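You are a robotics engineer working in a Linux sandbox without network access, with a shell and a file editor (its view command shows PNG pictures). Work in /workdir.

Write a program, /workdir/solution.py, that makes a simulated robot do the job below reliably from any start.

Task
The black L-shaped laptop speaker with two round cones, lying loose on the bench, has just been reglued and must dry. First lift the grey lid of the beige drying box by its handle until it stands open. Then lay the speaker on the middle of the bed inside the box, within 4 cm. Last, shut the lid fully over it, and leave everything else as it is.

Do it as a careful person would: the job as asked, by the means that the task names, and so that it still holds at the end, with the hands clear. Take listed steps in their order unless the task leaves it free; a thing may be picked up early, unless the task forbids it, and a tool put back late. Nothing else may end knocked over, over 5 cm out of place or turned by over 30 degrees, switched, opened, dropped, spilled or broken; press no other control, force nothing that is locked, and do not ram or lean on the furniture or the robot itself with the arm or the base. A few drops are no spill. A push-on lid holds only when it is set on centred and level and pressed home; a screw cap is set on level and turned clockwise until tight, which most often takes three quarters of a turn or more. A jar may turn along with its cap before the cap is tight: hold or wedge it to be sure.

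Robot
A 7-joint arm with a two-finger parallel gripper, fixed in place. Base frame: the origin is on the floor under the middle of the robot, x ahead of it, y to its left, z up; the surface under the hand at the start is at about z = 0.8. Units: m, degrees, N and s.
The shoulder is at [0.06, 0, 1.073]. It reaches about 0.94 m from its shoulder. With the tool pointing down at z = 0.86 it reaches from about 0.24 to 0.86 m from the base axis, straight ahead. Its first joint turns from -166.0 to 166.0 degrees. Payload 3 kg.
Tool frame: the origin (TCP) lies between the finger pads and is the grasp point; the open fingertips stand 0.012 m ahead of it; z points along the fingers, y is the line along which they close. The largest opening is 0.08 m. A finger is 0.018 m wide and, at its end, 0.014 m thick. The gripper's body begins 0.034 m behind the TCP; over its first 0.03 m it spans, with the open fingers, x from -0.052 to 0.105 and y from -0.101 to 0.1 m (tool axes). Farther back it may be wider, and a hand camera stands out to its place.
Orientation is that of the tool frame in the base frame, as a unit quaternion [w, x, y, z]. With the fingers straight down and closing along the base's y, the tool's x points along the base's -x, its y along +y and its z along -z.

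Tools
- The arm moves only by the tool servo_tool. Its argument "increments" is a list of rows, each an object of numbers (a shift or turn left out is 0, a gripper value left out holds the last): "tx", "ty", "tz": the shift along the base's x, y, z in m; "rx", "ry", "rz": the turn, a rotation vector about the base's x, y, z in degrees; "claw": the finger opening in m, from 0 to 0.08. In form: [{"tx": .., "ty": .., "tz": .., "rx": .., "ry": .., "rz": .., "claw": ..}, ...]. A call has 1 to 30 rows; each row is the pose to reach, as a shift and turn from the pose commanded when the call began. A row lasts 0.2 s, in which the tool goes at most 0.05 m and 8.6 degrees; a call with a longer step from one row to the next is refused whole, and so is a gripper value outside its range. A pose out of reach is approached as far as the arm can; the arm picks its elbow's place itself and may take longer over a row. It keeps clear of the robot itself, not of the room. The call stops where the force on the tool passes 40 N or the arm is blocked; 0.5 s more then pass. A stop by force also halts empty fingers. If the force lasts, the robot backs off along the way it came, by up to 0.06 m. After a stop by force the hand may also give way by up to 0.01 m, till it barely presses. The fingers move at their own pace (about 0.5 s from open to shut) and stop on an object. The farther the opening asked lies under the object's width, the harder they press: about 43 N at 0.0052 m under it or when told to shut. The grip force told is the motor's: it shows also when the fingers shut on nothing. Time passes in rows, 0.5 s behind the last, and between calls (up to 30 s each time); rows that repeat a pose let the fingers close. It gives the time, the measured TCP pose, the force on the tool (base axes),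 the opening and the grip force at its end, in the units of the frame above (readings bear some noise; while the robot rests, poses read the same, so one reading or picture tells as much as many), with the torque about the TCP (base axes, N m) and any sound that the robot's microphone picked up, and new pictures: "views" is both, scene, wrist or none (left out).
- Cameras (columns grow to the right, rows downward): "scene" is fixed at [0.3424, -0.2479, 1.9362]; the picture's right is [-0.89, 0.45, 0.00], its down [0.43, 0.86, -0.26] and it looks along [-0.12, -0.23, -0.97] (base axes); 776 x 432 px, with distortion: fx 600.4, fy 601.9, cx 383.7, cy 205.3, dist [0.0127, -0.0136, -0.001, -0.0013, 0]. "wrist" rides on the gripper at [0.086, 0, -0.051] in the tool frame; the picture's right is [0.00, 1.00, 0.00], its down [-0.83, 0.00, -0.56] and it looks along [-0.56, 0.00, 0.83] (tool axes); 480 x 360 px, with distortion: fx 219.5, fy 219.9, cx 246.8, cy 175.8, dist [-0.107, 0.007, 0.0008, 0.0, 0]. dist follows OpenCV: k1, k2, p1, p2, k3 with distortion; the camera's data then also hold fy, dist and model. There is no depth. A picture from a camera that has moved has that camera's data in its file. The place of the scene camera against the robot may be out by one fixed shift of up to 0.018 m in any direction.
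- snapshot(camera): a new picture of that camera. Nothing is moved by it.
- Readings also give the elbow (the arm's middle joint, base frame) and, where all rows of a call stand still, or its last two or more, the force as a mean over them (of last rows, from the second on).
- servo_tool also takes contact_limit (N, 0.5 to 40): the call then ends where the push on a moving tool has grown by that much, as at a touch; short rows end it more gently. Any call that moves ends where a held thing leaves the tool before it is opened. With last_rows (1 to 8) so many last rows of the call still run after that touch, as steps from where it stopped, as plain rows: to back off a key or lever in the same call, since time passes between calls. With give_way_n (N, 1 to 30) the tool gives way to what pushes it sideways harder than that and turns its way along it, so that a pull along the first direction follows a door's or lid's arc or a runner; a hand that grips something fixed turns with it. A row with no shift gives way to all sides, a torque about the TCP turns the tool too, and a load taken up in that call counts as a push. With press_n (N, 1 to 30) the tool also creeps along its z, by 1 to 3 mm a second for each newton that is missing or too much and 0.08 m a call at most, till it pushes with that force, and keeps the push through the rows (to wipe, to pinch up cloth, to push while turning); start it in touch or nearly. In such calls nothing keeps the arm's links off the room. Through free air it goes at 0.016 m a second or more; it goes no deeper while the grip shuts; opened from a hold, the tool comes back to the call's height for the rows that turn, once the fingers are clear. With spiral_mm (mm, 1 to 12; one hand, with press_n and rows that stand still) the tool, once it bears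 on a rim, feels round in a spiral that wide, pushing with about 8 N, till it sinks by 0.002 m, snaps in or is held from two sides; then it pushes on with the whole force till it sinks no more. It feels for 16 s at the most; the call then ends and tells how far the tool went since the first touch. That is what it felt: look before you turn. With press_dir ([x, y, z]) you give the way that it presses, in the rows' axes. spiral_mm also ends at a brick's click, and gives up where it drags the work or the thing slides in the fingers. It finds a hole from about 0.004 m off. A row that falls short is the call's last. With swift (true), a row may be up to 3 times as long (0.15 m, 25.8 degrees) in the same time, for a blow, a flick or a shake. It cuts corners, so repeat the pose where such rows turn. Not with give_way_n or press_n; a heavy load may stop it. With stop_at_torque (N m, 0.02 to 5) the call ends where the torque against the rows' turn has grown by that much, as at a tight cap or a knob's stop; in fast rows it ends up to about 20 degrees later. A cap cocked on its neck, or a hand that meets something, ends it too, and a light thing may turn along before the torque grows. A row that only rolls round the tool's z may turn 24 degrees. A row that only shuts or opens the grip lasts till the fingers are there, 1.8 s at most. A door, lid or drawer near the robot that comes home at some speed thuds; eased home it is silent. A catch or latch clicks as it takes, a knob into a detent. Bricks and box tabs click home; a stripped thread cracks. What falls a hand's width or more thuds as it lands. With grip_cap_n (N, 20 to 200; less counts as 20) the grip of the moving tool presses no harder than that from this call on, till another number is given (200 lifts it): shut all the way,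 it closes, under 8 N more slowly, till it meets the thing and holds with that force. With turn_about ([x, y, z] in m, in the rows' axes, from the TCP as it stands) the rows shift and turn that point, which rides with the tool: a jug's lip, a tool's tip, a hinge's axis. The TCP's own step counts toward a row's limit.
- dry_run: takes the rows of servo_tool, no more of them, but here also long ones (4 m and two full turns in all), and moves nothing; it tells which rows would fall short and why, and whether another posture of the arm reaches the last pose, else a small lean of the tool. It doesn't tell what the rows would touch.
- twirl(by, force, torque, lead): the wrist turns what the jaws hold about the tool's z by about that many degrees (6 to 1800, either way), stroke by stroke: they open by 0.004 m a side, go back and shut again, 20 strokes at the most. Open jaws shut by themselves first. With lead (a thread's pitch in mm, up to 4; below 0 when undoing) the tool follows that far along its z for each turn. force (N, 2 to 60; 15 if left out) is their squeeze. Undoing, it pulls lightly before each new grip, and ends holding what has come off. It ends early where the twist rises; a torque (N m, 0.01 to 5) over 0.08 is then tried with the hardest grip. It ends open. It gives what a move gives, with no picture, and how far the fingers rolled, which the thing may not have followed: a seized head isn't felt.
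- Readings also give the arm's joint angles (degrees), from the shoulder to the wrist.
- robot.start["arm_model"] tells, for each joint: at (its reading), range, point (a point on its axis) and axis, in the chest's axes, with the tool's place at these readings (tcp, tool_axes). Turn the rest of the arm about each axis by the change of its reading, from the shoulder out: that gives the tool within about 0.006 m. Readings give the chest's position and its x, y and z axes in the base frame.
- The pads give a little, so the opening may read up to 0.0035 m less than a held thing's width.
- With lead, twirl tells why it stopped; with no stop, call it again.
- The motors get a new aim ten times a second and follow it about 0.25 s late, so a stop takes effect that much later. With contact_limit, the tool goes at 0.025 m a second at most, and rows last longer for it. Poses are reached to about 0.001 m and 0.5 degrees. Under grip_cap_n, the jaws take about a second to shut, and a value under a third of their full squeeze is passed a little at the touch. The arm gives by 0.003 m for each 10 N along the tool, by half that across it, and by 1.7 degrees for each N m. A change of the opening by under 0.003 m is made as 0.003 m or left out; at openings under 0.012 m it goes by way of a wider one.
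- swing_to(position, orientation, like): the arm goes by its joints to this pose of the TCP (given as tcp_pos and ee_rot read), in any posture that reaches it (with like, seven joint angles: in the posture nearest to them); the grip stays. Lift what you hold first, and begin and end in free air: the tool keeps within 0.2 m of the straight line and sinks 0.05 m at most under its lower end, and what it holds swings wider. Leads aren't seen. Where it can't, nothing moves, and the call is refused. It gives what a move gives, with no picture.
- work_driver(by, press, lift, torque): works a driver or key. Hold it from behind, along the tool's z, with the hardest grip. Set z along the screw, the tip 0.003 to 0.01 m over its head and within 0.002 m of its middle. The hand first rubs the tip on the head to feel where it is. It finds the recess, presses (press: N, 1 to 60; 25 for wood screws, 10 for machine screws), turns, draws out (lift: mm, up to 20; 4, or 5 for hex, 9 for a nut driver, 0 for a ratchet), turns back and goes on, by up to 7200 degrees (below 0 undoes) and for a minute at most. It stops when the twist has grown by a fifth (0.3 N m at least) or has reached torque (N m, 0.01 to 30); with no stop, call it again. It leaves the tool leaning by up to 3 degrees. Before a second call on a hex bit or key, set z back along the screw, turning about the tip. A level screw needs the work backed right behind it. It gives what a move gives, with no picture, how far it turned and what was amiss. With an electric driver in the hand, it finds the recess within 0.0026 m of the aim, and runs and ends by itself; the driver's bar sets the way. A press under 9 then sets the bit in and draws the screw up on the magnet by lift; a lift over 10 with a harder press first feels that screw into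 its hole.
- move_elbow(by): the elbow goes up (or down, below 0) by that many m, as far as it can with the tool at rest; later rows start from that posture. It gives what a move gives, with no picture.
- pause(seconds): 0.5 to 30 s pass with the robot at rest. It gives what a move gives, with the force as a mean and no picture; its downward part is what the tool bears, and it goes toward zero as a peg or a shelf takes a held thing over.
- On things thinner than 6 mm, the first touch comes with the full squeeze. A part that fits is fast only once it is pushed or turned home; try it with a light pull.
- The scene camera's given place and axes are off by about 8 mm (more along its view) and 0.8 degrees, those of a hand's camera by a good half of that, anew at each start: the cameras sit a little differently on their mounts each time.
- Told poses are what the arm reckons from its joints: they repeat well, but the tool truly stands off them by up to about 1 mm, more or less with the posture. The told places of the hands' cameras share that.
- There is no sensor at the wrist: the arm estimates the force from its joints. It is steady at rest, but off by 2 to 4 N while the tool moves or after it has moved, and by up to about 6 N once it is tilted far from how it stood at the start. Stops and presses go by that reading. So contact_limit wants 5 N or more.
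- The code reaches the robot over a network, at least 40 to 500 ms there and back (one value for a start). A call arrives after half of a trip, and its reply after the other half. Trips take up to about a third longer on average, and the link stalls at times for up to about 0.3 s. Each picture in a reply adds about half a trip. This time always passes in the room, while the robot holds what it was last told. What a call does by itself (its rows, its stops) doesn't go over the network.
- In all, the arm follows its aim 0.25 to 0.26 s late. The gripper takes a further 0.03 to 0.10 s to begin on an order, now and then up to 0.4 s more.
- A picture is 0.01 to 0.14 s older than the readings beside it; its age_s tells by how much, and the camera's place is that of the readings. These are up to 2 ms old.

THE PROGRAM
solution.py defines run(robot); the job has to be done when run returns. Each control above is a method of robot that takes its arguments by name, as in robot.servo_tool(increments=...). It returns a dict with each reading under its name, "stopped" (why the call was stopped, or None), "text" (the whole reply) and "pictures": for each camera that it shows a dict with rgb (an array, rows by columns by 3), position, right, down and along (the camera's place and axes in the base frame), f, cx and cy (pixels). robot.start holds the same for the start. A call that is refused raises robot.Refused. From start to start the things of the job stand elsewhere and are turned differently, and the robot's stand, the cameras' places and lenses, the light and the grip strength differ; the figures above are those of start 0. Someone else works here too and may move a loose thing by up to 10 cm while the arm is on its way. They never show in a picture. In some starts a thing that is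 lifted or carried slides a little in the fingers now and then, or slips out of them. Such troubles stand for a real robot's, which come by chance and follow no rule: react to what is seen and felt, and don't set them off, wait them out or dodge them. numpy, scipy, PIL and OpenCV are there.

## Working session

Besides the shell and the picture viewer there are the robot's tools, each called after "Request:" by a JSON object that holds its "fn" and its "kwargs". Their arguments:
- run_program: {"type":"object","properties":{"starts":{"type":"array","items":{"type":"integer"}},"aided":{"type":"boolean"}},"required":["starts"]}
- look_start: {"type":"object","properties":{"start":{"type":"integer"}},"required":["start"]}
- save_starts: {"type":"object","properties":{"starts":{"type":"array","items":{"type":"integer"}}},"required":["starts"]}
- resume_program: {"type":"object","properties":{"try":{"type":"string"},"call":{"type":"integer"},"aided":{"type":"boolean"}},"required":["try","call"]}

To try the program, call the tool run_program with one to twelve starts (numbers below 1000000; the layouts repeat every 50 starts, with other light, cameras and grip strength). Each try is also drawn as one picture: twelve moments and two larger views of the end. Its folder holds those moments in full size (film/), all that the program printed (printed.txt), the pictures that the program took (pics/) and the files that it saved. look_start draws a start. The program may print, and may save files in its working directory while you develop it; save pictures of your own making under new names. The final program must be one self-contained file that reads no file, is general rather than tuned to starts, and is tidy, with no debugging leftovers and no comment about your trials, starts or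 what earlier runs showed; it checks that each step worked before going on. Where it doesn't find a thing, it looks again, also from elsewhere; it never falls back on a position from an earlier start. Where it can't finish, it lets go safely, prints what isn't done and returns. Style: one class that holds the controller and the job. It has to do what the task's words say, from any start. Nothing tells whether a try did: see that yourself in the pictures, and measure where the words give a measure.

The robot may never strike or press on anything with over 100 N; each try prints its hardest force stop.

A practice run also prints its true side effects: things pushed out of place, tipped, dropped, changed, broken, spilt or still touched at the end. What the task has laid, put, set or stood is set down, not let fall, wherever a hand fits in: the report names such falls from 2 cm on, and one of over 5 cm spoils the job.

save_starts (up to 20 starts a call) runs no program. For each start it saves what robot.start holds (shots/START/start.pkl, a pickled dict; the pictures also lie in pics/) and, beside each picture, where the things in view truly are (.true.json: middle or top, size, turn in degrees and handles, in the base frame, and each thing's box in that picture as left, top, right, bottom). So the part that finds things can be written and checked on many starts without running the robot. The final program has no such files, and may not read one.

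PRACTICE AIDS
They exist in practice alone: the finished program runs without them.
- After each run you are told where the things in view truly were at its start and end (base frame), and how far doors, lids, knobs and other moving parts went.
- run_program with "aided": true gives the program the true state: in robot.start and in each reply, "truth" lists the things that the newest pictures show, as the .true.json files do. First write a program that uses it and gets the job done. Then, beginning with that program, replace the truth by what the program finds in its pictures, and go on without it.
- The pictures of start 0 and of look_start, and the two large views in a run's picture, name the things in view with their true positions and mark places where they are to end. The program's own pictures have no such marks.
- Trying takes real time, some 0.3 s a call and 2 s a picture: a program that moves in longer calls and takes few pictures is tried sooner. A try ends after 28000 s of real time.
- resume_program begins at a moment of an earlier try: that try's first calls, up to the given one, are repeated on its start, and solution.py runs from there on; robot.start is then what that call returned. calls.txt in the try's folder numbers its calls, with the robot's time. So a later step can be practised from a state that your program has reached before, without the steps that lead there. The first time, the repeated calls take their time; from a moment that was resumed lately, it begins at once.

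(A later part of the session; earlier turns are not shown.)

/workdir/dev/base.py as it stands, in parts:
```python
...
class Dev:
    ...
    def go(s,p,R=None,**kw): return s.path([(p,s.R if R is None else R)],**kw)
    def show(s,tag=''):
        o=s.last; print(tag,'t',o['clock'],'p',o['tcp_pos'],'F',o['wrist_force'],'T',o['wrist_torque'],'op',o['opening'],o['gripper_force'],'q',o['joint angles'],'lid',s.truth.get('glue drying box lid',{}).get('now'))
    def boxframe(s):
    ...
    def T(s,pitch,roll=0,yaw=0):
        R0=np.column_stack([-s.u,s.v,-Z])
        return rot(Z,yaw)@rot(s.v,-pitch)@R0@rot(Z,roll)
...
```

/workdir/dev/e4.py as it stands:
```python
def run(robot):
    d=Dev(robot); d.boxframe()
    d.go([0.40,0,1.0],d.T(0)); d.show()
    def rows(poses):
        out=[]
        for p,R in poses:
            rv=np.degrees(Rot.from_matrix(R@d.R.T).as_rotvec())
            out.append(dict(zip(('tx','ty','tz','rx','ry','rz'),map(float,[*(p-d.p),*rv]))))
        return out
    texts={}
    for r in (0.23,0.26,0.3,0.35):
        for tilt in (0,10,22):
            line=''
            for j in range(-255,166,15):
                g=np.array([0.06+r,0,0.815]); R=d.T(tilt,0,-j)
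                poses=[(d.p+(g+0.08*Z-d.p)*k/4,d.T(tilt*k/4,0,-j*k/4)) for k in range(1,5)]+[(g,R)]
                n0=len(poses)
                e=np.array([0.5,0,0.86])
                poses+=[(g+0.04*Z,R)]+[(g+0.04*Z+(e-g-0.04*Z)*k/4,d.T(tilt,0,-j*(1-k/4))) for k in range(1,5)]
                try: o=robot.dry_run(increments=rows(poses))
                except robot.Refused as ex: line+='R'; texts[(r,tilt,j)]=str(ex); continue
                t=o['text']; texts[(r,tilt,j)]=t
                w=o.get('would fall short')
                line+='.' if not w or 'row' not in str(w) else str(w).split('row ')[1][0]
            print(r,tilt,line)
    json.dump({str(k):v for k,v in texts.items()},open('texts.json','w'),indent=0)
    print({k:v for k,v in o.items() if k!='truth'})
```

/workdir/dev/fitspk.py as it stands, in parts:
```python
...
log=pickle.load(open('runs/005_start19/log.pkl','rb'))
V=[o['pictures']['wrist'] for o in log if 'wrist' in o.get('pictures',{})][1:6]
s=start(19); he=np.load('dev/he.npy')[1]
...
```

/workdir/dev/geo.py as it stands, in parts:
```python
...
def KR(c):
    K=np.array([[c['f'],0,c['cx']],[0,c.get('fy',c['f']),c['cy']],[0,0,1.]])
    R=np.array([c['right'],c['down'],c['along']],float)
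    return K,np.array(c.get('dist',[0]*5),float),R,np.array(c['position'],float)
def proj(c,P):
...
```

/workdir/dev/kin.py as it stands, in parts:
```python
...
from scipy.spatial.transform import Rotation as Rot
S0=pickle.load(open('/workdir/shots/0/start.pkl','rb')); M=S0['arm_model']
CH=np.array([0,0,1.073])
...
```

```bash
cd /workdir; cat > dev/main.py <<'E'
"""Open the drying box, lay the laptop speaker on its bed and shut the lid again.

Things are found by matching painted templates in top views, and then measured by fitting their
outlines to the edges in the wrist camera's pictures. Poses are 4 x 4 matrices; units are m and
degrees.
"""
import cv2
import numpy as np
from scipy.ndimage import gaussian_filter1d, map_coordinates
from scipy.optimize import least_squares
from scipy.spatial.transform import Rotation

BENCH = 0.8


def rectangle(x0, x1, y0, y1):
    return np.array([(x0, y0), (x1, y0), (x1, y1), (x0, y1)])


def disc(x, y, radius):
    angles = np.linspace(0, 2 * np.pi, 16, endpoint=False)
    return np.column_stack([x + radius * np.cos(angles), y + radius * np.sin(angles)])


# The box's frame: on the bench under the middle of the bed, x towards the hinge, z up.
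# A shape is (outline, lower height, upper height, whether it is darker than what surrounds it).
PANEL = (rectangle(-0.110, -0.0594, -0.1197, 0.1197), 0.0356, 0.0356, True)
DISPLAY = (rectangle(-0.0984, -0.072, 0.0119, 0.0825), 0.0362, 0.0362, False)
LID = (rectangle(-0.0541, 0.0528, -0.1226, 0.1226), 0.062, 0.0664, True)
HINGE = np.array([0.054, 0.0, 0.067])
BAR = np.array([-0.040, 0.0, 0.094])
BED, RIM = 0.036, 0.062
CHAMBER = (0.0494, 0.118)

# The speaker's frame: under its middle, with its block towards -x and its tail towards +y.
SPEAKER = (np.array([(-35.7, 38.8), (-35.9, 1.2), (-6.0, -3.0), (-7.2, -89.0), (15.8, -92.0),
                     (19.3, -55.3), (32.3, -56.3), (32.7, -34.0), (32.3, -12.0), (30.0, -11.0),
                     (30.0, -2.0), (31.3, -1.0), (33.0, 22.0), (28.5, 94.3), (21.5, 91.3),
                     (25.0, 75.0), (26.4, 32.2)]) / 1000, 0.0, 0.0103, True)
BLOCK_GRIP = np.array([-0.0215, 0.0182, 0.0])
BLOCK_SKEW, BLOCK_WIDTH = -6.8, 0.037

# A template is a list of layers (height, painted polygons); the first polygon bounds the layer.
BOX_TEMPLATE = [
    (0.036, [(rectangle(-0.116, -0.057, -0.126, 0.126), (150, 143, 122)),
             (PANEL[0], (38, 38, 40)), (DISPLAY[0], (122, 140, 122)),
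             (disc(-0.085, 0.103, 0.013), (140, 45, 40)), (disc(-0.085, 0.103, 0.007), (40, 40, 40))]),
    (0.066, [(rectangle(-0.050, 0.072, -0.145, 0.145), (150, 150, 148)), (LID[0], (58, 68, 80))])]

FINGER_REACH, FINGER_WIDTH, FINGER_THICKNESS = 0.012, 0.018, 0.014
WIDE_OPEN = 0.08


def frame(shift=(0, 0, 0), turn=(0, 0, 0)):
    """The pose with this shift and this rotation vector."""
    pose = np.eye(4)
    pose[:3, :3] = Rotation.from_rotvec(np.array(turn, float), degrees=True).as_matrix()
    pose[:3, 3] = shift
    return pose


def carry(pose, points):
    return np.asarray(points) @ pose[:3, :3].T + pose[:3, 3]


def rotation_vector(matrix):
    return Rotation.from_matrix(matrix[:3, :3]).as_rotvec(degrees=True)


def heading(vector):
    return np.degrees(np.arctan2(vector[1], vector[0]))


def wrap(angle):
    return (angle + 180) % 360 - 180


def hand(place, pitch=0.0, roll=0.0, yaw=0.0):
    """A tool pose: fingers down and leaning towards +x by pitch, the camera behind at roll 0."""
    return frame(place, (0, 0, yaw)) @ frame(turn=(0, 180 - pitch, 0)) @ frame(turn=(0, 0, roll))


def backed(pose, distance):
    return pose @ frame((0, 0, -distance))


def raised(pose, height):
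    return frame((0, 0, height)) @ pose


def lid_frame(angle):
    """Takes points of the shut lid to where they are at this angle, in the box's frame."""
    return frame(HINGE, (0, angle, 0)) @ frame(-HINGE)


def span(first, last, step):
    return np.linspace(first, last, int(np.ceil(abs(last - first) / step)) + 1)


def silhouette(shape, eye):
    """Points on a shape's outline as seen from eye, with tangents and normals to the bright side."""
    corners, low, high, dark = shape
    points, tangents, normals = [], [], []
    for start, end in zip(corners, np.roll(corners, -1, axis=0)):
        length = np.linalg.norm(end - start)
        if length < 0.008:
            continue
        along = (end - start) / length
        outward = np.array([along[1], -along[0]])
        side_seen = (eye[:2] - start) @ outward > 0
        height = low if side_seen == (eye[2] > high) else high
        for distance in span(0.004, length - 0.004, max(0.003, length / 20)):
            points.append([*(start + distance * along), height])
            tangents.append([*along, 0])
            normals.append([*(outward if dark else -outward), 0])
    return np.array(points), np.array(tangents), np.array(normals)


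class DryingJob:
    """The controller, the measuring and the three steps of the job."""

    def __init__(self, robot):
        self.robot = robot
        self.state = robot.start
        self.aim = self.tool()
        self.mount = np.zeros(6)
        self.box = None
        self.lid_angle = 0.0
        self.held = None
        model = robot.start["arm_model"]
        joints = np.array(model["point"]) + robot.start["chest position"]
        offset = joints[6] - joints[5]
        flange = np.array(model["axis"][6])
        self.shoulder = joints[1]
        self.arm_length = np.linalg.norm(joints[3] - joints[1]) + np.linalg.norm(joints[5] - joints[3])
        self.wrist_back = (np.array(model["tcp"]) - model["point"][5]) @ flange
        self.wrist_aside = np.linalg.norm(offset - (offset @ flange) * flange)
        self.roll_middle = np.mean(model["range"][6])

    # ------------------------------------------------------------------ moving

    def tool(self):
        w, x, y, z = self.state["ee_rot"]
        return frame(self.state["tcp_pos"], Rotation.from_quat([x, y, z, w]).as_rotvec(degrees=True))

    def slack(self, pose):
        """How much farther the arm could stretch with the tool at this pose."""
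        ray = pose[:3, 3] - self.shoulder
        along = ray @ pose[:3, 2]
        across = np.sqrt(ray @ ray - along ** 2)
        return self.arm_length - np.hypot(along - self.wrist_back, across - self.wrist_aside)

    def row(self, pose):
        values = [*(pose[:3, 3] - self.aim[:3, 3]), *rotation_vector(pose @ np.linalg.inv(self.aim))]
        return dict(zip(("tx", "ty", "tz", "rx", "ry", "rz"), map(float, values)))

    def in_reach(self, poses):
        reply = self.robot.dry_run(increments=[self.row(pose) for pose in poses])
        return "would fall short" not in reply

    def move(self, poses, step=0.04, claw=None, **options):
        """Passes through the poses in rows of at most step; tells whether the tool got there."""
        path, last = [], self.aim
        for pose in poses:
            shift, turn = pose[:3, 3] - last[:3, 3], rotation_vector(pose @ np.linalg.inv(last))
            count = int(max(np.linalg.norm(shift) / step, np.linalg.norm(turn) / min(8, 300 * step))) + 1
            for part in np.arange(1, count + 1) / count:
                between = frame(turn=part * turn) @ last
                between[:3, 3] = last[:3, 3] + part * shift
                path.append(between)
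            last = pose
        path.append(last)
        grip = {} if claw is None else {"claw": claw}
        for first in range(0, len(path), 30):
            part = path[first:first + 30]
            self.state = self.robot.servo_tool(increments=[self.row(pose) | grip for pose in part], **options)
            error = np.linalg.inv(part[-1]) @ self.tool()
            shift, turn = error[:3, 3], rotation_vector(error)
            if self.state["stopped"] or np.linalg.norm(shift) > 0.005 or np.linalg.norm(turn) > 3:
                self.aim = self.tool()
                return False
            self.aim = part[-1] @ frame(0.3 * shift, 0.3 * turn)
        return True

    def jaws(self, opening, **options):
        self.state = self.robot.servo_tool(increments=[{"claw": opening}] * 3, **options)
        return self.state["opening"]

    def route(self, start, goal, other_way=False):
        """Poses round the robot from start to goal, turning the way that suits the last joint."""
        rays = [pose[:3, 3] - self.shoulder for pose in (start, goal)]
        bearings = [heading(ray) for ray in rays]
        radii = [np.hypot(*ray[:2]) for ray in rays]
        rolls = [wrap(bearing - heading(-pose[:3, 0]) - self.roll_middle)
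                 for bearing, pose in zip(bearings, (start, goal))]
        swing = wrap(bearings[1] - bearings[0])
        spin = swing - (rolls[1] - rolls[0])
        if other_way:
            spin -= np.copysign(360, spin)
        lean = rotation_vector(frame(turn=(0, 0, -spin)) @ goal @ np.linalg.inv(start))
        count = int(max(abs(spin) / 45, abs(swing) / 20)) + 1
        poses = []
        for part in np.arange(1, count + 1) / count:
            pose = frame(turn=(0, 0, part * spin)) @ frame(turn=part * lean) @ start
            ray = (np.interp(part, (0, 1), radii), 0, rays[0][2] + part * (rays[1][2] - rays[0][2]))
            pose[:3, 3] = carry(frame(self.shoulder, (0, 0, bearings[0] + part * swing)), ray)
            poses.append(pose)
        return poses

    def plan(self, goal, then=()):
        """The route from here to goal on which the arm can also go on through then, or None."""
        for other_way in (False, True):
            poses = self.route(self.aim, goal, other_way)
            if self.in_reach(poses + list(then)):
                return poses
        return None

    def travel(self, goal, **options):
        poses = self.plan(goal)
        if poses is None or not self.move(poses, **options):
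            raise RuntimeError("the arm could not get to where it was to go")

    # ------------------------------------------------------------------ seeing

    def view(self, camera, reply=None):
        """A picture with its camera's pose, taken now unless a reply is given."""
        picture = (reply or self.robot.snapshot(camera=camera))["pictures"][camera]
        axes = np.column_stack([picture["right"], picture["down"], picture["along"]])
        rgb = np.asarray(picture["rgb"], np.float32)
        return {"rgb": rgb, "grey": rgb.mean(axis=2), "on_hand": camera == "wrist",
                "pose": frame(picture["position"], rotation_vector(axes)),
                "focal": np.array([picture["f"], picture.get("fy", picture["f"])]),
                "centre": np.array([picture["cx"], picture["cy"]]),
                "dist": np.array(picture.get("dist", np.zeros(5))),
                "tool": self.tool(), "opening": self.state["opening"]}

    def camera(self, view, mount=None):
        """The camera's pose; that of the wrist camera is corrected for how it sits on its mount."""
        mount = self.mount if mount is None else mount
        return view["pose"] @ frame(mount[:3], mount[3:]) if view["on_hand"] else view["pose"]

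    @staticmethod
    def pixels(view, camera, points):
        local = carry(np.linalg.inv(camera), points)
        x, y = np.moveaxis(local[..., :2] / np.maximum(local[..., 2:], 1e-3), -1, 0)
        k1, k2, p1, p2, k3 = view["dist"]
        r2 = x * x + y * y
        near = np.minimum(r2, 3.5)
        scale = 1 + near * (k1 + near * (k2 + near * k3))
        bent = np.stack([x * scale + 2 * p1 * x * y + p2 * (near + 2 * x * x) * (r2 < 3.5),
                         y * scale + 2 * p2 * x * y + p1 * (near + 2 * y * y) * (r2 < 3.5)], axis=-1)
        return bent * view["focal"] + view["centre"]

    def shown(self, view, camera, points):
        """Which points lie in the picture and are not behind the fingers or the gripper's body."""
        spots = self.pixels(view, camera, points)
        inside = np.all((spots > 5) & (spots < np.array(view["grey"].shape[::-1]) - 6), axis=-1)
        inside &= (points - camera[:3, 3]) @ camera[:3, 2] > 0.02
        if not view["on_hand"]:
            return inside
        to_tool = np.linalg.inv(view["tool"])
        eye, local = carry(to_tool, camera[:3, 3]), carry(to_tool, points)
        for face in (FINGER_WIDTH / 2 + 0.002, -FINGER_WIDTH / 2):
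            part = (eye[0] - face) / np.maximum(eye[0] - local[..., 0], 1e-6)
            crossing = eye + part[..., None] * (local - eye)
            aside, ahead = np.abs(crossing[..., 1]) - view["opening"] / 2, crossing[..., 2]
            finger = (ahead < FINGER_REACH + 0.002) & (aside > -0.002) & (aside < 0.021 - 0.3 * ahead)
            inside &= ~((part < 1) & (finger | (ahead < -0.028)))
        return inside

    def top_view(self, view, centre, half, cell, height):
        """The plane at this height as an array over base x and y, and where it is in sight."""
        ticks = np.arange(-half, half, cell)
        x, y = np.meshgrid(centre[0] + ticks, centre[1] + ticks, indexing="ij")
        points = np.stack([x, y, np.full_like(x, height)], axis=-1)
        camera = self.camera(view)
        spots = self.pixels(view, camera, points).astype(np.float32)
        blur = max(0.3, 0.4 * cell * view["focal"][0] / (camera[2, 3] - height))
        image = cv2.remap(cv2.GaussianBlur(view["rgb"], (0, 0), blur), spots, None, cv2.INTER_LINEAR)
        seen = self.shown(view, camera, points)
        image[~seen] = np.median(view["rgb"].reshape(-1, 3)[::7], axis=0)
        return image, seen

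    @staticmethod
    def paint(polygons, yaw, cell):
        """A template layer turned by yaw, and its mask, both centred on the thing's origin."""
        fine = 4
        size = 2 * int(np.linalg.norm(polygons[0][0], axis=1).max() / cell + 1) + 1
        canvas = np.zeros((size * fine, size * fine, 4), np.uint8)
        for corners, colour in polygons:
            spots = corners @ frame(turn=(0, 0, yaw))[:2, :2].T / cell * fine + (size * fine - 1) / 2
            cv2.fillPoly(canvas, [np.round(spots[:, ::-1]).astype(np.int32)], (*colour, 255))
        canvas = cv2.resize(canvas.astype(np.float32), (size, size), interpolation=cv2.INTER_AREA)
        return canvas[..., :3], (canvas[..., 3] > 254).astype(np.float32)

    def match(self, view, template, centre, half, cell, yaws, level=BENCH):
        """The best places for a template round centre, as (score, pose), best first."""
        images = [self.top_view(view, centre, half, cell, level + height)[0] for height, _ in template]
        sums = []
        for yaw in yaws:
            total = 0
            for image, (_, polygons) in zip(images, template):
                colours, mask = self.paint(polygons, yaw, cell)
                count = mask.sum()
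                colours = (colours - (colours * mask[..., None]).sum((0, 1)) / count) * mask[..., None]
                product = sum(cv2.filter2D(image[..., k], -1, colours[..., k]) for k in range(3))
                variance = cv2.filter2D((image ** 2).sum(axis=2), -1, mask)
                variance -= (cv2.filter2D(image, -1, mask) ** 2).sum(axis=2) / count
                total += product / np.sqrt((np.maximum(variance, 0) + 150 * count) * (colours ** 2).sum())
            sums.append(total / len(template))
        scores, turns = np.max(sums, axis=0), np.argmax(sums, axis=0)
        places, apart = [], int(0.06 / cell)
        for _ in range(3):
            i, j = np.unravel_index(scores.argmax(), scores.shape)
            place = (centre[0] - half + i * cell, centre[1] - half + j * cell, level)
            places.append((float(scores[i, j]), frame(place, (0, 0, yaws[turns[i, j]]))))
            scores[max(i - apart, 0):i + apart, max(j - apart, 0):j + apart] = -1
        return places

    def edges(self, view, camera, shape, pose, width):
        """Seeks a shape's outline within width pixels of where the pose puts it.

        Gives the outline's points that are in sight, their places and normals in the picture,
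        how far along each normal the strongest edge lies, and that edge's strength.
        """
        points, tangents, normals = silhouette(shape, carry(np.linalg.inv(pose), camera[:3, 3]))
        keep = self.shown(view, camera, carry(pose, points))
        points, tangents, normals = points[keep], tangents[keep], normals[keep]
        spots, ahead, bright = (self.pixels(view, camera, carry(pose, points + 1e-4 * way))
                                for way in (0, tangents, normals))
        along = (ahead - spots) / np.linalg.norm(ahead - spots, axis=1, keepdims=True)
        across = along[:, ::-1] * (-1, 1)
        across *= np.sign(np.sum(across * (bright - spots), axis=1, keepdims=True))
        offsets = np.arange(-width - 0.5, width + 0.6, 0.25)
        lines = spots[:, None] + across[:, None] * offsets[:, None]
        profile = sum(map_coordinates(view["grey"], (lines + side * along[:, None]).T[::-1], order=1,
                                      mode="nearest").T for side in (-1.5, 0, 1.5)) / 3
        slope = gaussian_filter1d(profile[:, 4:] - profile[:, :-4], 1.5, axis=1)
        peak = np.clip(slope.argmax(axis=1), 1, slope.shape[1] - 2)
        before, top, after = (slope[np.arange(len(peak)), peak + k] for k in (-1, 0, 1))
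        nudge = np.clip((before - after) / (2 * (before - 2 * top + after) - 1e-9), -1, 1)
        return points, spots, across, offsets[2:-2][peak] + 0.25 * nudge, top

    def fit(self, views, model, spread, widths):
        """Fits a model's outlines to the pictures' edges, seeking within each of widths in turn.

        model(values) gives the camera's mount and a list of (shape, pose); the values are about
        0 +- spread. Gives the values and, for each view and shape, the share of outline found.
        """
        values = np.zeros(len(spread))

        def misfit(values):
            mount, parts = model(values)
            cameras = [self.camera(view, mount) for view in views]
            gaps = [np.sum((self.pixels(views[i], cameras[i], carry(parts[j][1], points)) - spots) * across, axis=1)
                    for i, j, points, spots, across in marks]
            return np.concatenate(gaps + [0.3 * values / spread])

        shares = np.zeros((len(views), len(model(values)[1])))
        for turn, width in enumerate([*widths, 2]):
            mount, parts = model(values)
            marks = []
            for i, view in enumerate(views):
                for j, part in enumerate(parts):
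                    points, spots, across, offset, strength = self.edges(view, self.camera(view, mount), *part, width)
                    good = (strength > 3) & (np.abs(offset) < width - 0.2)
                    marks.append((i, j, points[good], (spots + across * offset[:, None])[good], across[good]))
                    shares[i, j] = np.sum(good & (np.abs(offset) < 1.5)) / max(len(good), 20)
            if turn < len(widths):
                values = least_squares(misfit, values, loss="cauchy", f_scale=max(0.4, width / 4),
                                       x_scale=spread, max_nfev=10).x
        return values, shares

    # ------------------------------------------------------------------ the box

    def box_parts(self, box, angle):
        return [(PANEL, box), (DISPLAY, box), (LID, box @ lid_frame(angle))]

    def find_box(self):
        """Finds the box in the scene camera's picture, or else from the hand, and measures it."""
        bearing = heading(self.aim[:3, 3] - self.shoulder)
        for swing in (None, 0, -45, 45, -90, 90):
            if swing is None:
                views = [self.view("scene", self.robot.start)]
            else:
                self.travel(frame(self.shoulder, (0, 0, bearing + swing)) @ hand((0.42, 0, 0.08), 10))
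                views = [self.view("scene"), self.view("wrist")]
            for view in views:
                for score, box in self.match(view, BOX_TEMPLATE, self.shoulder, 1.15, 0.005, np.arange(0, 360, 6)):
                    facing = (box[:3, 3] - self.shoulder) @ box[:3, 0] > 0.4
                    near = self.slack(box @ hand(BAR, 40, -90)) > 0
                    if score > 0.5 and facing and near and self.survey_box(box):
                        return
        raise RuntimeError("the drying box was not found")

    def survey_box(self, box):
        """Looks at the box from several sides, and fits its pose and the wrist camera's mount."""
        self.travel(box @ hand((-0.42, 0, 0.27)), claw=WIDE_OPEN)
        self.move([box @ hand((-0.2, -0.02, 0.24))])
        view = self.view("wrist")
        yaws = heading(box[:3, 0]) + np.arange(-30, 31, 2)
        score, found = self.match(view, BOX_TEMPLATE, box[:3, 3], 0.3, 0.003, yaws)[0]
        if score > 0.55:
            views = [view]
            for pose in (hand((-0.10, 0, 0.17), 8), hand((-0.16, -0.03, 0.16), 0, -45), hand((-0.09, 0, 0.17), 35, -90)):
                self.move([found @ pose])
                views.append(self.view("wrist"))

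            def model(values):
                box = found @ frame(values[:3], (0, 0, values[3]))
                return values[4:], self.box_parts(box, 0)

            spread = np.array([0.01, 0.01, 0.002, 2] + [0.005] * 3 + [0.6] * 3)
            values, shares = self.fit(views, model, spread, (12, 9, 6, 4, 3, 2))
            if shares[:, :2].min() > 0.6:
                self.mount, self.box = values[4:], model(values)[1][0][1]
                return True
        self.move([box @ hand((-0.42, 0, 0.27))])
        return False

    def measure_box(self, view):
        """Updates the box's pose and the lid's angle from one picture; tells whether both showed."""
        def body(values):
            return None, self.box_parts(start @ frame((*values[:2], 0), (0, 0, values[2])), 0)[:2]

        start, spread = self.box, np.array([0.01, 0.01, 2])
        values, shares = self.fit([view], body, spread, (6, 4, 2))
        if shares.min() < 0.6:
            yaws = heading(start[:3, 0]) + np.arange(-40, 41, 2)
            start = self.match(view, BOX_TEMPLATE[:1], start[:3, 3], 0.3, 0.003, yaws, start[2, 3])[0][1]
            values, shares = self.fit([view], body, spread, (8, 6, 4, 2))
            if shares.min() < 0.6:
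                return False
        self.box = body(values)[1][0][1]
        camera, angles = self.camera(view), np.arange(0, 103, 1.0)
        scores = [np.clip(self.edges(view, camera, LID, self.box @ lid_frame(angle), 1.5)[4], 0, 12).sum()
                  for angle in angles]
        rough = angles[np.argmax(scores)]
        values, shares = self.fit([view], lambda values: (None, [(LID, self.box @ lid_frame(rough + values[0]))]),
                                  np.array([3.0]), (3, 2))
        self.lid_angle = rough + values[0]
        return shares.min() > 0.4

    def look_at_box(self):
        """Measures the box and its lid from in front of it, from elsewhere if need be."""
        for pose in (hand((-0.13, -0.02, 0.23), 20, -90), hand((-0.17, -0.03, 0.25), 5, -45),
                     hand((-0.26, 0, 0.27), 5)):
            self.travel(self.box @ pose, claw=WIDE_OPEN)
            if self.measure_box(self.view("wrist")):
                return self.lid_angle
        raise RuntimeError("the box and its lid could not be made out")

    # ------------------------------------------------------------------ the lid

    def at_lid(self, angle, point, pitch, ahead, above):
        """The tool pose, jaws one above the other, with a point of the lid so far ahead and above."""
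        pose = hand(carry(lid_frame(angle), point), pitch, -90)
        return self.box @ pose @ frame((0, above, -ahead))

    def grip_pose(self, angle):
        return self.at_lid(angle, BAR, 40, 0.004, 0)

    def hook_pose(self, angle, play=0.0):
        """The upper finger is through the handle and bears on the bar with its back."""
        pitch = min(40, 90 - angle + np.interp(angle, (50, 75), (0, 15)))
        return self.at_lid(angle, BAR, pitch, 0.004, WIDE_OPEN / 2 + 0.020 + play)

    def push_pose(self, angle):
        """The upper fingertip bears on the lid's inner face, near its edge."""
        return self.at_lid(angle, (BAR[0], 0, LID[1]), 50, FINGER_REACH, WIDE_OPEN / 2 + FINGER_THICKNESS - 0.001)

    def pull_pose(self, angle):
        """The upper pad lies over the lid's edge."""
        pitch = np.interp(angle, (40, 90), (45, 52))
        return self.at_lid(angle, (LID[0][0, 0], 0, LID[2]), pitch, FINGER_REACH - 0.011, WIDE_OPEN / 2)

    def widest(self, pose_at, limit):
        """The largest lid angle up to limit at which the arm still reaches pose_at(angle)."""
        return max((angle for angle in range(50, limit + 1) if self.slack(pose_at(angle)) > 0.005), default=50)

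    def swing_by_handle(self, start, end):
        """Grips the handle's bar, turns the lid from start to end and lets go."""
        grip = self.grip_pose(start)
        self.move([backed(grip, 0.04)], claw=0.022 if start < 20 else 0.016)
        if self.move([grip], 0.008, contact_limit=8) and self.jaws(0.0, grip_cap_n=20) > 0.004:
            self.move([self.grip_pose(angle) for angle in span(start, end, 2)], 0.006)
        self.jaws(0.014)
        self.move([backed(self.aim, 0.05)], 0.012)

    def lift_by_hook(self, start, end):
        """Puts one finger through the handle and raises the lid with it."""
        hook = self.hook_pose(start, 0.0035)
        self.move([backed(hook, 0.045)])
        if self.move([hook], 0.008, contact_limit=8):
            self.move([self.hook_pose(angle) for angle in span(start, end, 2)], 0.006)
        self.move([backed(self.aim, 0.05)], 0.012)

    def push_open(self, start, end):
        self.move([self.push_pose(start - 20)])
        self.move([self.push_pose(angle) for angle in span(start - 10, end, 2)], 0.006)
        self.move([self.push_pose(end - 25)], 0.015)

    def pull_forward(self, start, end):
        """Reaches over the lid's edge and draws it down to where the handle can be gripped."""
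        pull = self.pull_pose(start)
        over = raised(pull, 0.03)
        self.move([backed(over, 0.05), over])
        self.move([pull], 0.008)
        self.move([self.pull_pose(angle) for angle in span(start, end, 2)], 0.006)
        self.move([backed(self.aim, 0.05)], 0.012)

    def open_lid(self):
        """Raises the lid by its handle as far as the arm can, and then eases it wide open."""
        hooked = self.widest(self.hook_pose, 92)
        wide = min(self.widest(self.pull_pose, 100) - 2, self.widest(self.push_pose, 98))
        for _ in range(8):
            angle = self.look_at_box()
            if angle < 46:
                self.swing_by_handle(angle, 51)
            elif angle < hooked - 8:
                self.lift_by_hook(angle, hooked)
            elif angle < wide - 3:
                self.push_open(angle, wide)
            else:
                return
        if self.look_at_box() < 75:
            raise RuntimeError("the lid would not stand open")

    def shut_lid(self):
        for _ in range(7):
            angle = self.look_at_box()
            if angle > 50:
                self.pull_forward(angle, 44)
            elif angle > 0.8:
                self.swing_by_handle(angle, -1)
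            else:
                return
        raise RuntimeError("the lid would not shut")

    # ------------------------------------------------------------------ the speaker

    def measure_speaker(self, view, pose, widths, tilt=1.0):
        """Refines the speaker's pose in one picture; gives it with the share of outline found."""
        def model(values):
            return None, [(SPEAKER, pose @ frame(values[:3], values[3:]))]

        values, shares = self.fit([view], model, np.array([0.01, 0.01, 0.002 * tilt, tilt, tilt, 5]), widths)
        return model(values)[1][0][1], shares[0, 0]

    def match_speaker(self, view, centre, half, cell, level=BENCH):
        outline = SPEAKER[0]
        margin = cv2.convexHull(np.vstack([outline + step for step in disc(0, 0, 0.012)]).astype(np.float32))[:, 0]
        template = [(0.007, [(margin, (150, 150, 150)), (outline, (45, 45, 45))])]
        return self.match(view, template, centre, half, cell, np.arange(0, 360, 6), level)

    def find_speaker(self):
        """The pose of the speaker on the bench, as seen from above it."""
        score, hint = self.match_speaker(self.view("scene", self.robot.start), self.shoulder, 0.8, 0.004)[0]
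        bearing = heading(hint[:3, 3] - self.shoulder)
        self.travel(frame(self.shoulder, (0, 0, bearing)) @ hand((0.36, 0, -0.04), -25), claw=WIDE_OPEN)
        view = self.view("wrist")
        for score, pose in self.match_speaker(view, self.camera(view)[:3, 3], 0.45, 0.003):
            pose, share = self.measure_speaker(view, pose, (6, 4, 3, 2))
            if score > 0.5 and share > 0.7:
                return pose
        raise RuntimeError("the speaker was not found")

    def block_grip(self, speaker, pitch):
        """The tool pose that grips the speaker's block, with the fingertips just off the bench."""
        lean = np.radians(pitch)
        height = 0.0015 + FINGER_REACH * np.cos(lean) + FINGER_WIDTH / 2 * abs(np.sin(lean))
        lead = (height - 0.005) * np.tan(lean)
        return speaker @ frame(BLOCK_GRIP, (0, 0, BLOCK_SKEW)) @ hand((-lead, 0, height), pitch)

    def bed_pose(self):
        return self.box @ frame((0.003, 0, BED), (0, 0, 3))

    def lay_speaker(self):
        pitch = next(pitch for pitch in range(0, 27) if self.slack(self.block_grip(self.bed_pose(), pitch)) > 0.01 or pitch == 26)
        speaker = self.find_speaker()
        grip = self.block_grip(speaker, pitch)
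        self.move(self.plan(raised(grip, 0.06), [grip]))
        speaker, share = self.measure_speaker(self.view("wrist"), speaker, (8, 5, 3, 2))
        print("close", share)
        grip = self.block_grip(speaker, pitch)
        self.move([raised(grip, 0.025)], claw=0.056)
        self.move([grip], 0.008, contact_limit=8)
        print("at", self.measure_speaker(self.view("wrist"), speaker, (8, 5, 3, 2))[1])
        print("grip", self.jaws(0.0, grip_cap_n=45), self.state["gripper_force"])
        self.held = np.linalg.inv(self.tool()) @ speaker
        self.move([raised(self.aim, 0.03)], 0.01)
        goal = self.bed_pose() @ np.linalg.inv(self.held)
        for place in ((-0.40, 0, -0.006), (-0.19, 0, -0.006), (-0.19, 0, 0.04), (0, 0, 0.04)):
            self.travel(frame(self.box[:3, :3] @ place) @ goal, step=0.025)
            expected = self.tool() @ self.held
            speaker, share = self.measure_speaker(self.view("wrist"), expected, (10, 6, 4, 2), 8)
            change = np.linalg.inv(expected) @ speaker
            print("in hand", share, change[:3, 3], rotation_vector(change), self.state["opening"])
        self.move([raised(goal, -0.001)], 0.008, contact_limit=8)
        self.jaws(0.05)
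        self.view("wrist")
        self.move([backed(self.aim, 0.06)], 0.015)
        for pose in (hand((-0.05, 0, 0.16), 22), hand((-0.05, -0.02, 0.2), 22, -90)):
            self.travel(self.box @ pose, claw=WIDE_OPEN)
            speaker, share = self.measure_speaker(self.view("wrist"), self.bed_pose(), (8, 5, 3, 2), 3)
            print("in box", share, (np.linalg.inv(self.box) @ speaker)[:3, 3])

    def run(self):
        self.find_box()
        self.open_lid()
        self.lay_speaker()
        self.shut_lid()
        self.travel(self.box @ hand((-0.42, 0, 0.27)))


def run(robot):
    DryingJob(robot).run()
E
cat > dev/wrap.py <<'E'


# ---- development wrapper
import pickle, time as _time, traceback
np.set_printoptions(precision=4, suppress=True, linewidth=220)
class Spy:
    def __init__(s, r):
        s.r = r; s.start = r.start; s.Refused = r.Refused; s.truth = {}; s.n = 0; s.clock = 0; s.note(r.start); s.maxf = 0
    def note(s, o):
        for t in o.get("truth") or []: s.truth[t["name"]] = t
        s.clock = o.get("clock", s.clock)
    def __getattr__(s, name):
        def call(**k):
            o = getattr(s.r, name)(**k); s.n += 1; s.note(o)
            if "wrist_force" in o and name != "snapshot":
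                f = np.linalg.norm(o["wrist_force"])
                if o["stopped"] or f > 7: print(f"   #{s.n} {name} t={o['clock']} stopped={o['stopped']} F={o['wrist_force']} p={o['tcp_pos']} q={o['joint angles']}")
            return o
        return call
class DevJob(DryingJob):
    views = []
    def tb(s):
        t = s.robot.truth.get("glue drying box lid")
        if not t: return None
        ax = np.array(t["axis"], float); ax /= np.linalg.norm(ax); u = np.cross(ax, [0, 0, 1.]); o = np.array(t["pivot"]) - 0.054 * u; o[2] = 0.8
        return frame(o, (0, 0, heading(u)))
    def ts(s):
        t = s.robot.truth.get("left-channel speaker")
        return t and frame(np.array(t["centre"]) - (0, 0, 0.0053), (0, 0, t["yaw"] + 90))
    def err(s, a, b):
        if a is None: return ""
        e = np.linalg.inv(a) @ b; return f"err {(e[:3,3]*1000).round(1)} {rotation_vector(e).round(1)}"
    def view(s, camera, reply=None):
        v = super().view(camera, reply)
        s.views.append({**{k: x for k, x in v.items() if k not in ("rgb", "grey")}, "rgb": v["rgb"].astype(np.uint8), "n": s.robot.n, "mount": s.mount, "box": s.box, "held": s.held, "truth": dict(s.robot.truth)})
        return v
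    def move(s, poses, *a, **k):
        ok = super().move(poses, *a, **k)
        if not ok: print(f"   #{s.robot.n} move short: {s.err(poses[-1], s.tool())} q={s.state['joint angles']}")
        return ok
    def survey_box(s, box):
        ok = super().survey_box(box); print(f"#{s.robot.n} survey", ok, "coarse", s.err(s.tb(), box), "fine", s.err(s.tb(), s.box) if ok else "", "mount", s.mount); return ok
    def measure_box(s, view):
        ok = super().measure_box(view); print(f"#{s.robot.n} t={s.robot.clock} lid {ok} {s.lid_angle:.1f} true {s.robot.truth.get('glue drying box lid', {}).get('now')}", s.err(s.tb(), s.box)); return ok
    def measure_speaker(s, view, pose, *a, **k):
        r = super().measure_speaker(view, pose, *a, **k)
        if VERBOSE: print(f"#{s.robot.n} speaker share {r[1]:.2f} at {r[0][:3,3]}", s.err(s.ts(), r[0]))
        return r
VERBOSE = True
def run(robot):
    job = DevJob(Spy(robot))
    try: job.run()
    except Exception: traceback.print_exc(file=__import__("sys").stdout)
    finally: pickle.dump(job.views, open("views.pkl", "wb"))
    print("END t", job.robot.clock, "calls", job.robot.n)
E
cat > dev/t_scene.py <<'E'
import sys,time; sys.path.insert(0,'/workdir/dev')
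from geo import start
from main import *
class R: pass
np.set_printoptions(precision=3,suppress=True,linewidth=200)
for i in map(int,sys.argv[1:]):
    s=start(i); r=R(); r.start=s; j=DryingJob(r); v=j.view('scene',s); t=time.time()
    m=j.match(v,BOX_TEMPLATE,j.shoulder,1.15,0.005,np.arange(0,360,6)); t1=time.time()
    e=s['Rb'].T@(m[0][1][:3,3]-s['ob']); e2=s['Rb'].T@(m[1][1][:3,3]-s['ob'])
    k=j.match_speaker(v,j.shoulder,0.8,0.004); sp=s['T']['left-channel speaker']
    print(i,'box',round(m[0][0],2),e[:2],round(wrap(heading(m[0][1][:3,0])-heading(s['Rb'][:,0]))),'2nd',round(m[1][0],2),e2[:2],'| spk',round(k[0][0],2),(k[0][1][:3,3]-sp['centre'])[:2],round(wrap(heading(k[0][1][:3,0])-sp['yaw']-90)),round(k[1][0],2),'time %.1f %.1f'%(t1-t,time.time()-t1),flush=True)
E
(python3 dev/t_scene.py $(seq 0 2 39) > /tmp/a.txt & python3 dev/t_scene.py $(seq 1 2 39) > /tmp/b.txt; wait); cat /tmp/a.txt /tmp/b.txt | sort -n
```

```text
0 box 0.75 [-0.014  0.014] 3 2nd 0.51 [-0.738  0.131] | spk 0.92 [0.    0.011] 1 0.59 time 7.7 2.9
1 box 0.84 [ 0.01 -0.01] 0 2nd 0.55 [-0.78  -0.085] | spk 0.85 [ 0.011 -0.011] 2 0.63 time 7.7 2.9
2 box 0.8 [0.005 0.01 ] 0 2nd 0.51 [-0.745 -0.04 ] | spk 0.85 [ 0.006 -0.006] 0 0.6 time 7.9 2.9
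3 box 0.73 [ 0.    -0.004] -3 2nd 0.51 [-0.272 -0.043] | spk 0.81 [-0.002  0.001] -2 0.74 time 7.7 2.9
4 box 0.75 [ 0.011 -0.011] 3 2nd 0.53 [-0.261 -0.049] | spk 0.9 [ 0.001 -0.022] 2 0.66 time 7.7 2.9
5 box 0.74 [ 0.015 -0.01 ] 0 2nd 0.49 [0.12 0.26] | spk 0.84 [ 0.03  -0.013] -1 0.61 time 7.7 2.9
6 box 0.75 [ 0.008 -0.011] 3 2nd 0.55 [-0.865  0.064] | spk 0.85 [-0.004 -0.019] -1 0.7 time 7.6 2.9
7 box 0.74 [-0.007  0.001] 3 2nd 0.55 [-0.208 -0.483] | spk 0.87 [-0.006  0.001] 3 0.62 time 7.6 2.9
8 box 0.76 [ 0.007 -0.003] 3 2nd 0.53 [-0.198 -0.484] | spk 0.86 [ 0.01  -0.012] -1 0.63 time 7.5 2.8
9 box 0.82 [ 0.005 -0.01 ] 0 2nd 0.55 [-0.785  0.02 ] | spk 0.86 [ 0.01  -0.007] -1 0.68 time 7.5 2.8
10 box 0.73 [0.01  0.015] 0 2nd 0.55 [-0.78   0.175] | spk 0.86 [0.005 0.007] 0 0.68 time 7.8 2.8
11 box 0.79 [-0.01 -0.01] 0 2nd 0.52 [-0.285 -0.045] | spk 0.85 [ 0.003 -0.009] 3 0.65 time 7.8 2.9
12 box 0.78 [-0.014 -0.021] -3 2nd 0.55 [-1.007  0.095] | spk 0.86 [-0.009 -0.008] -2 0.63 time 7.6 2.8
13 box 0.71 [ 0.    -0.011] -3 2nd 0.52 [-0.336 -0.503] | spk 0.9 [ 0.001 -0.002] 1 0.64 time 7.5 2.8
14 box 0.78 [0.   0.02] 0 2nd 0.5 [-0.725  0.085] | spk 0.85 [0.002 0.018] -1 0.63 time 7.3 2.9
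15 box 0.79 [-0.02  -0.015] 0 2nd 0.55 [-0.26  -0.515] | spk 0.9 [-0.013 -0.019] 3 0.62 time 7.3 2.8
16 box 0.81 [0. 0.] 0 2nd 0.55 [-0.27 -0.4 ] | spk 0.83 [ 0.004 -0.001] -1 0.64 time 7.5 2.8
17 box 0.78 [0.    0.015] 0 2nd 0.58 [-0.71   0.125] | spk 0.91 [0.011 0.014] 0 0.68 time 7.4 2.8
18 box 0.84 [0.02 0.  ] 0 2nd 0.52 [-0.22 -0.49] | spk 0.89 [0.033 0.002] 4 0.63 time 7.2 2.7
19 box 0.82 [-0.02   0.015] 0 2nd 0.59 [-0.73  0.13] | spk 0.89 [-0.012  0.011] 1 0.6 time 7.1 2.7
20 box 0.75 [-0.01   0.001] 3 2nd 0.53 [-0.29  -0.392] | spk 0.89 [-0.005  0.002] -1 0.63 time 7.3 2.7
21 box 0.88 [0.005 0.005] 0 2nd 0.53 [-0.79  0.11] | spk 0.88 [0.012 0.008] -2 0.72 time 7.2 2.8
22 box 0.83 [-0.01  -0.015] 0 2nd 0.58 [-0.235 -0.045] | spk 0.92 [-0.006 -0.007] 0 0.6 time 7.3 2.7
23 box 0.79 [-0.005  0.015] 0 2nd 0.66 [-0.005 -0.97 ] | spk 0.92 [0.013 0.007] 1 0.64 time 7.3 2.8
24 box 0.79 [-0.    0.01] 0 2nd 0.55 [-0.195 -0.47 ] | spk 0.87 [ 0.007 -0.003] 5 0.61 time 7.7 2.8
25 box 0.69 [ 0.007 -0.003] 3 2nd 0.56 [-0.194 -0.48 ] | spk 0.86 [-0.002 -0.009] 1 0.62 time 7.7 2.9
26 box 0.82 [0.01 0.01] 0 2nd 0.57 [-0.195 -0.46 ] | spk 0.88 [0.014 0.009] 3 0.68 time 7.4 2.9
27 box 0.69 [ 0.   -0.01] -3 2nd 0.55 [-0.859  0.05 ] | spk 0.88 [ 0.009 -0.016] -2 0.63 time 7.5 2.8
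28 box 0.84 [-0.01  -0.005] 0 2nd 0.56 [-0.215 -0.49 ] | spk 0.89 [-0.011 -0.009] 2 0.62 time 7.7 2.9
29 box 0.79 [ 0.02  -0.005] 0 2nd 0.51 [-0.2   -0.015] | spk 0.88 [ 0.026 -0.001] -1 0.75 time 7.5 2.8
30 box 0.82 [0.005 0.   ] 0 2nd 0.52 [-0.7   -0.225] | spk 0.85 [0.014 0.002] 1 0.62 time 7.6 2.9
31 box 0.76 [0.004 0.001] 3 2nd 0.56 [-0.272 -0.035] | spk 0.87 [ 0.006 -0.012] 1 0.61 time 7.8 3.1
32 box 0.8 [ 0.01 -0.01] 0 2nd 0.56 [-0.19 -0.48] | spk 0.91 [ 0.02  -0.003] 0 0.62 time 7.6 2.8
33 box 0.83 [0.015 0.01 ] 0 2nd 0.57 [-0.185 -0.455] | spk 0.92 [0.018 0.008] 1 0.62 time 7.8 2.9
34 box 0.77 [-0.01  -0.013] 3 2nd 0.56 [-0.286 -0.028] | spk 0.88 [-0.017 -0.01 ] 3 0.61 time 7.6 3.0
35 box 0.74 [0.015 0.015] 0 2nd 0.53 [-0.765  0.07 ] | spk 0.83 [0.025 0.003] 3 0.67 time 7.7 3.0
36 box 0.77 [-0.005  0.005] 0 2nd 0.56 [-0.225 -0.015] | spk 0.69 [-0.004  0.008] 3 0.64 time 7.6 2.9
37 box 0.85 [ 0.005 -0.015] 0 2nd 0.63 [-0.2  -0.48] | spk 0.87 [ 0.004 -0.016] 2 0.64 time 7.6 2.9
38 box 0.76 [-0.    0.02] 0 2nd 0.51 [-0.225  0.01 ] | spk 0.63 [-0.484 -0.007] -107 0.62 time 7.8 2.9
39 box 0.79 [-0.017  0.004] 3 2nd 0.54 [-0.378 -0.873] | spk 0.85 [-0.008  0.01 ] 4 0.67 time 7.9 2.9
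```

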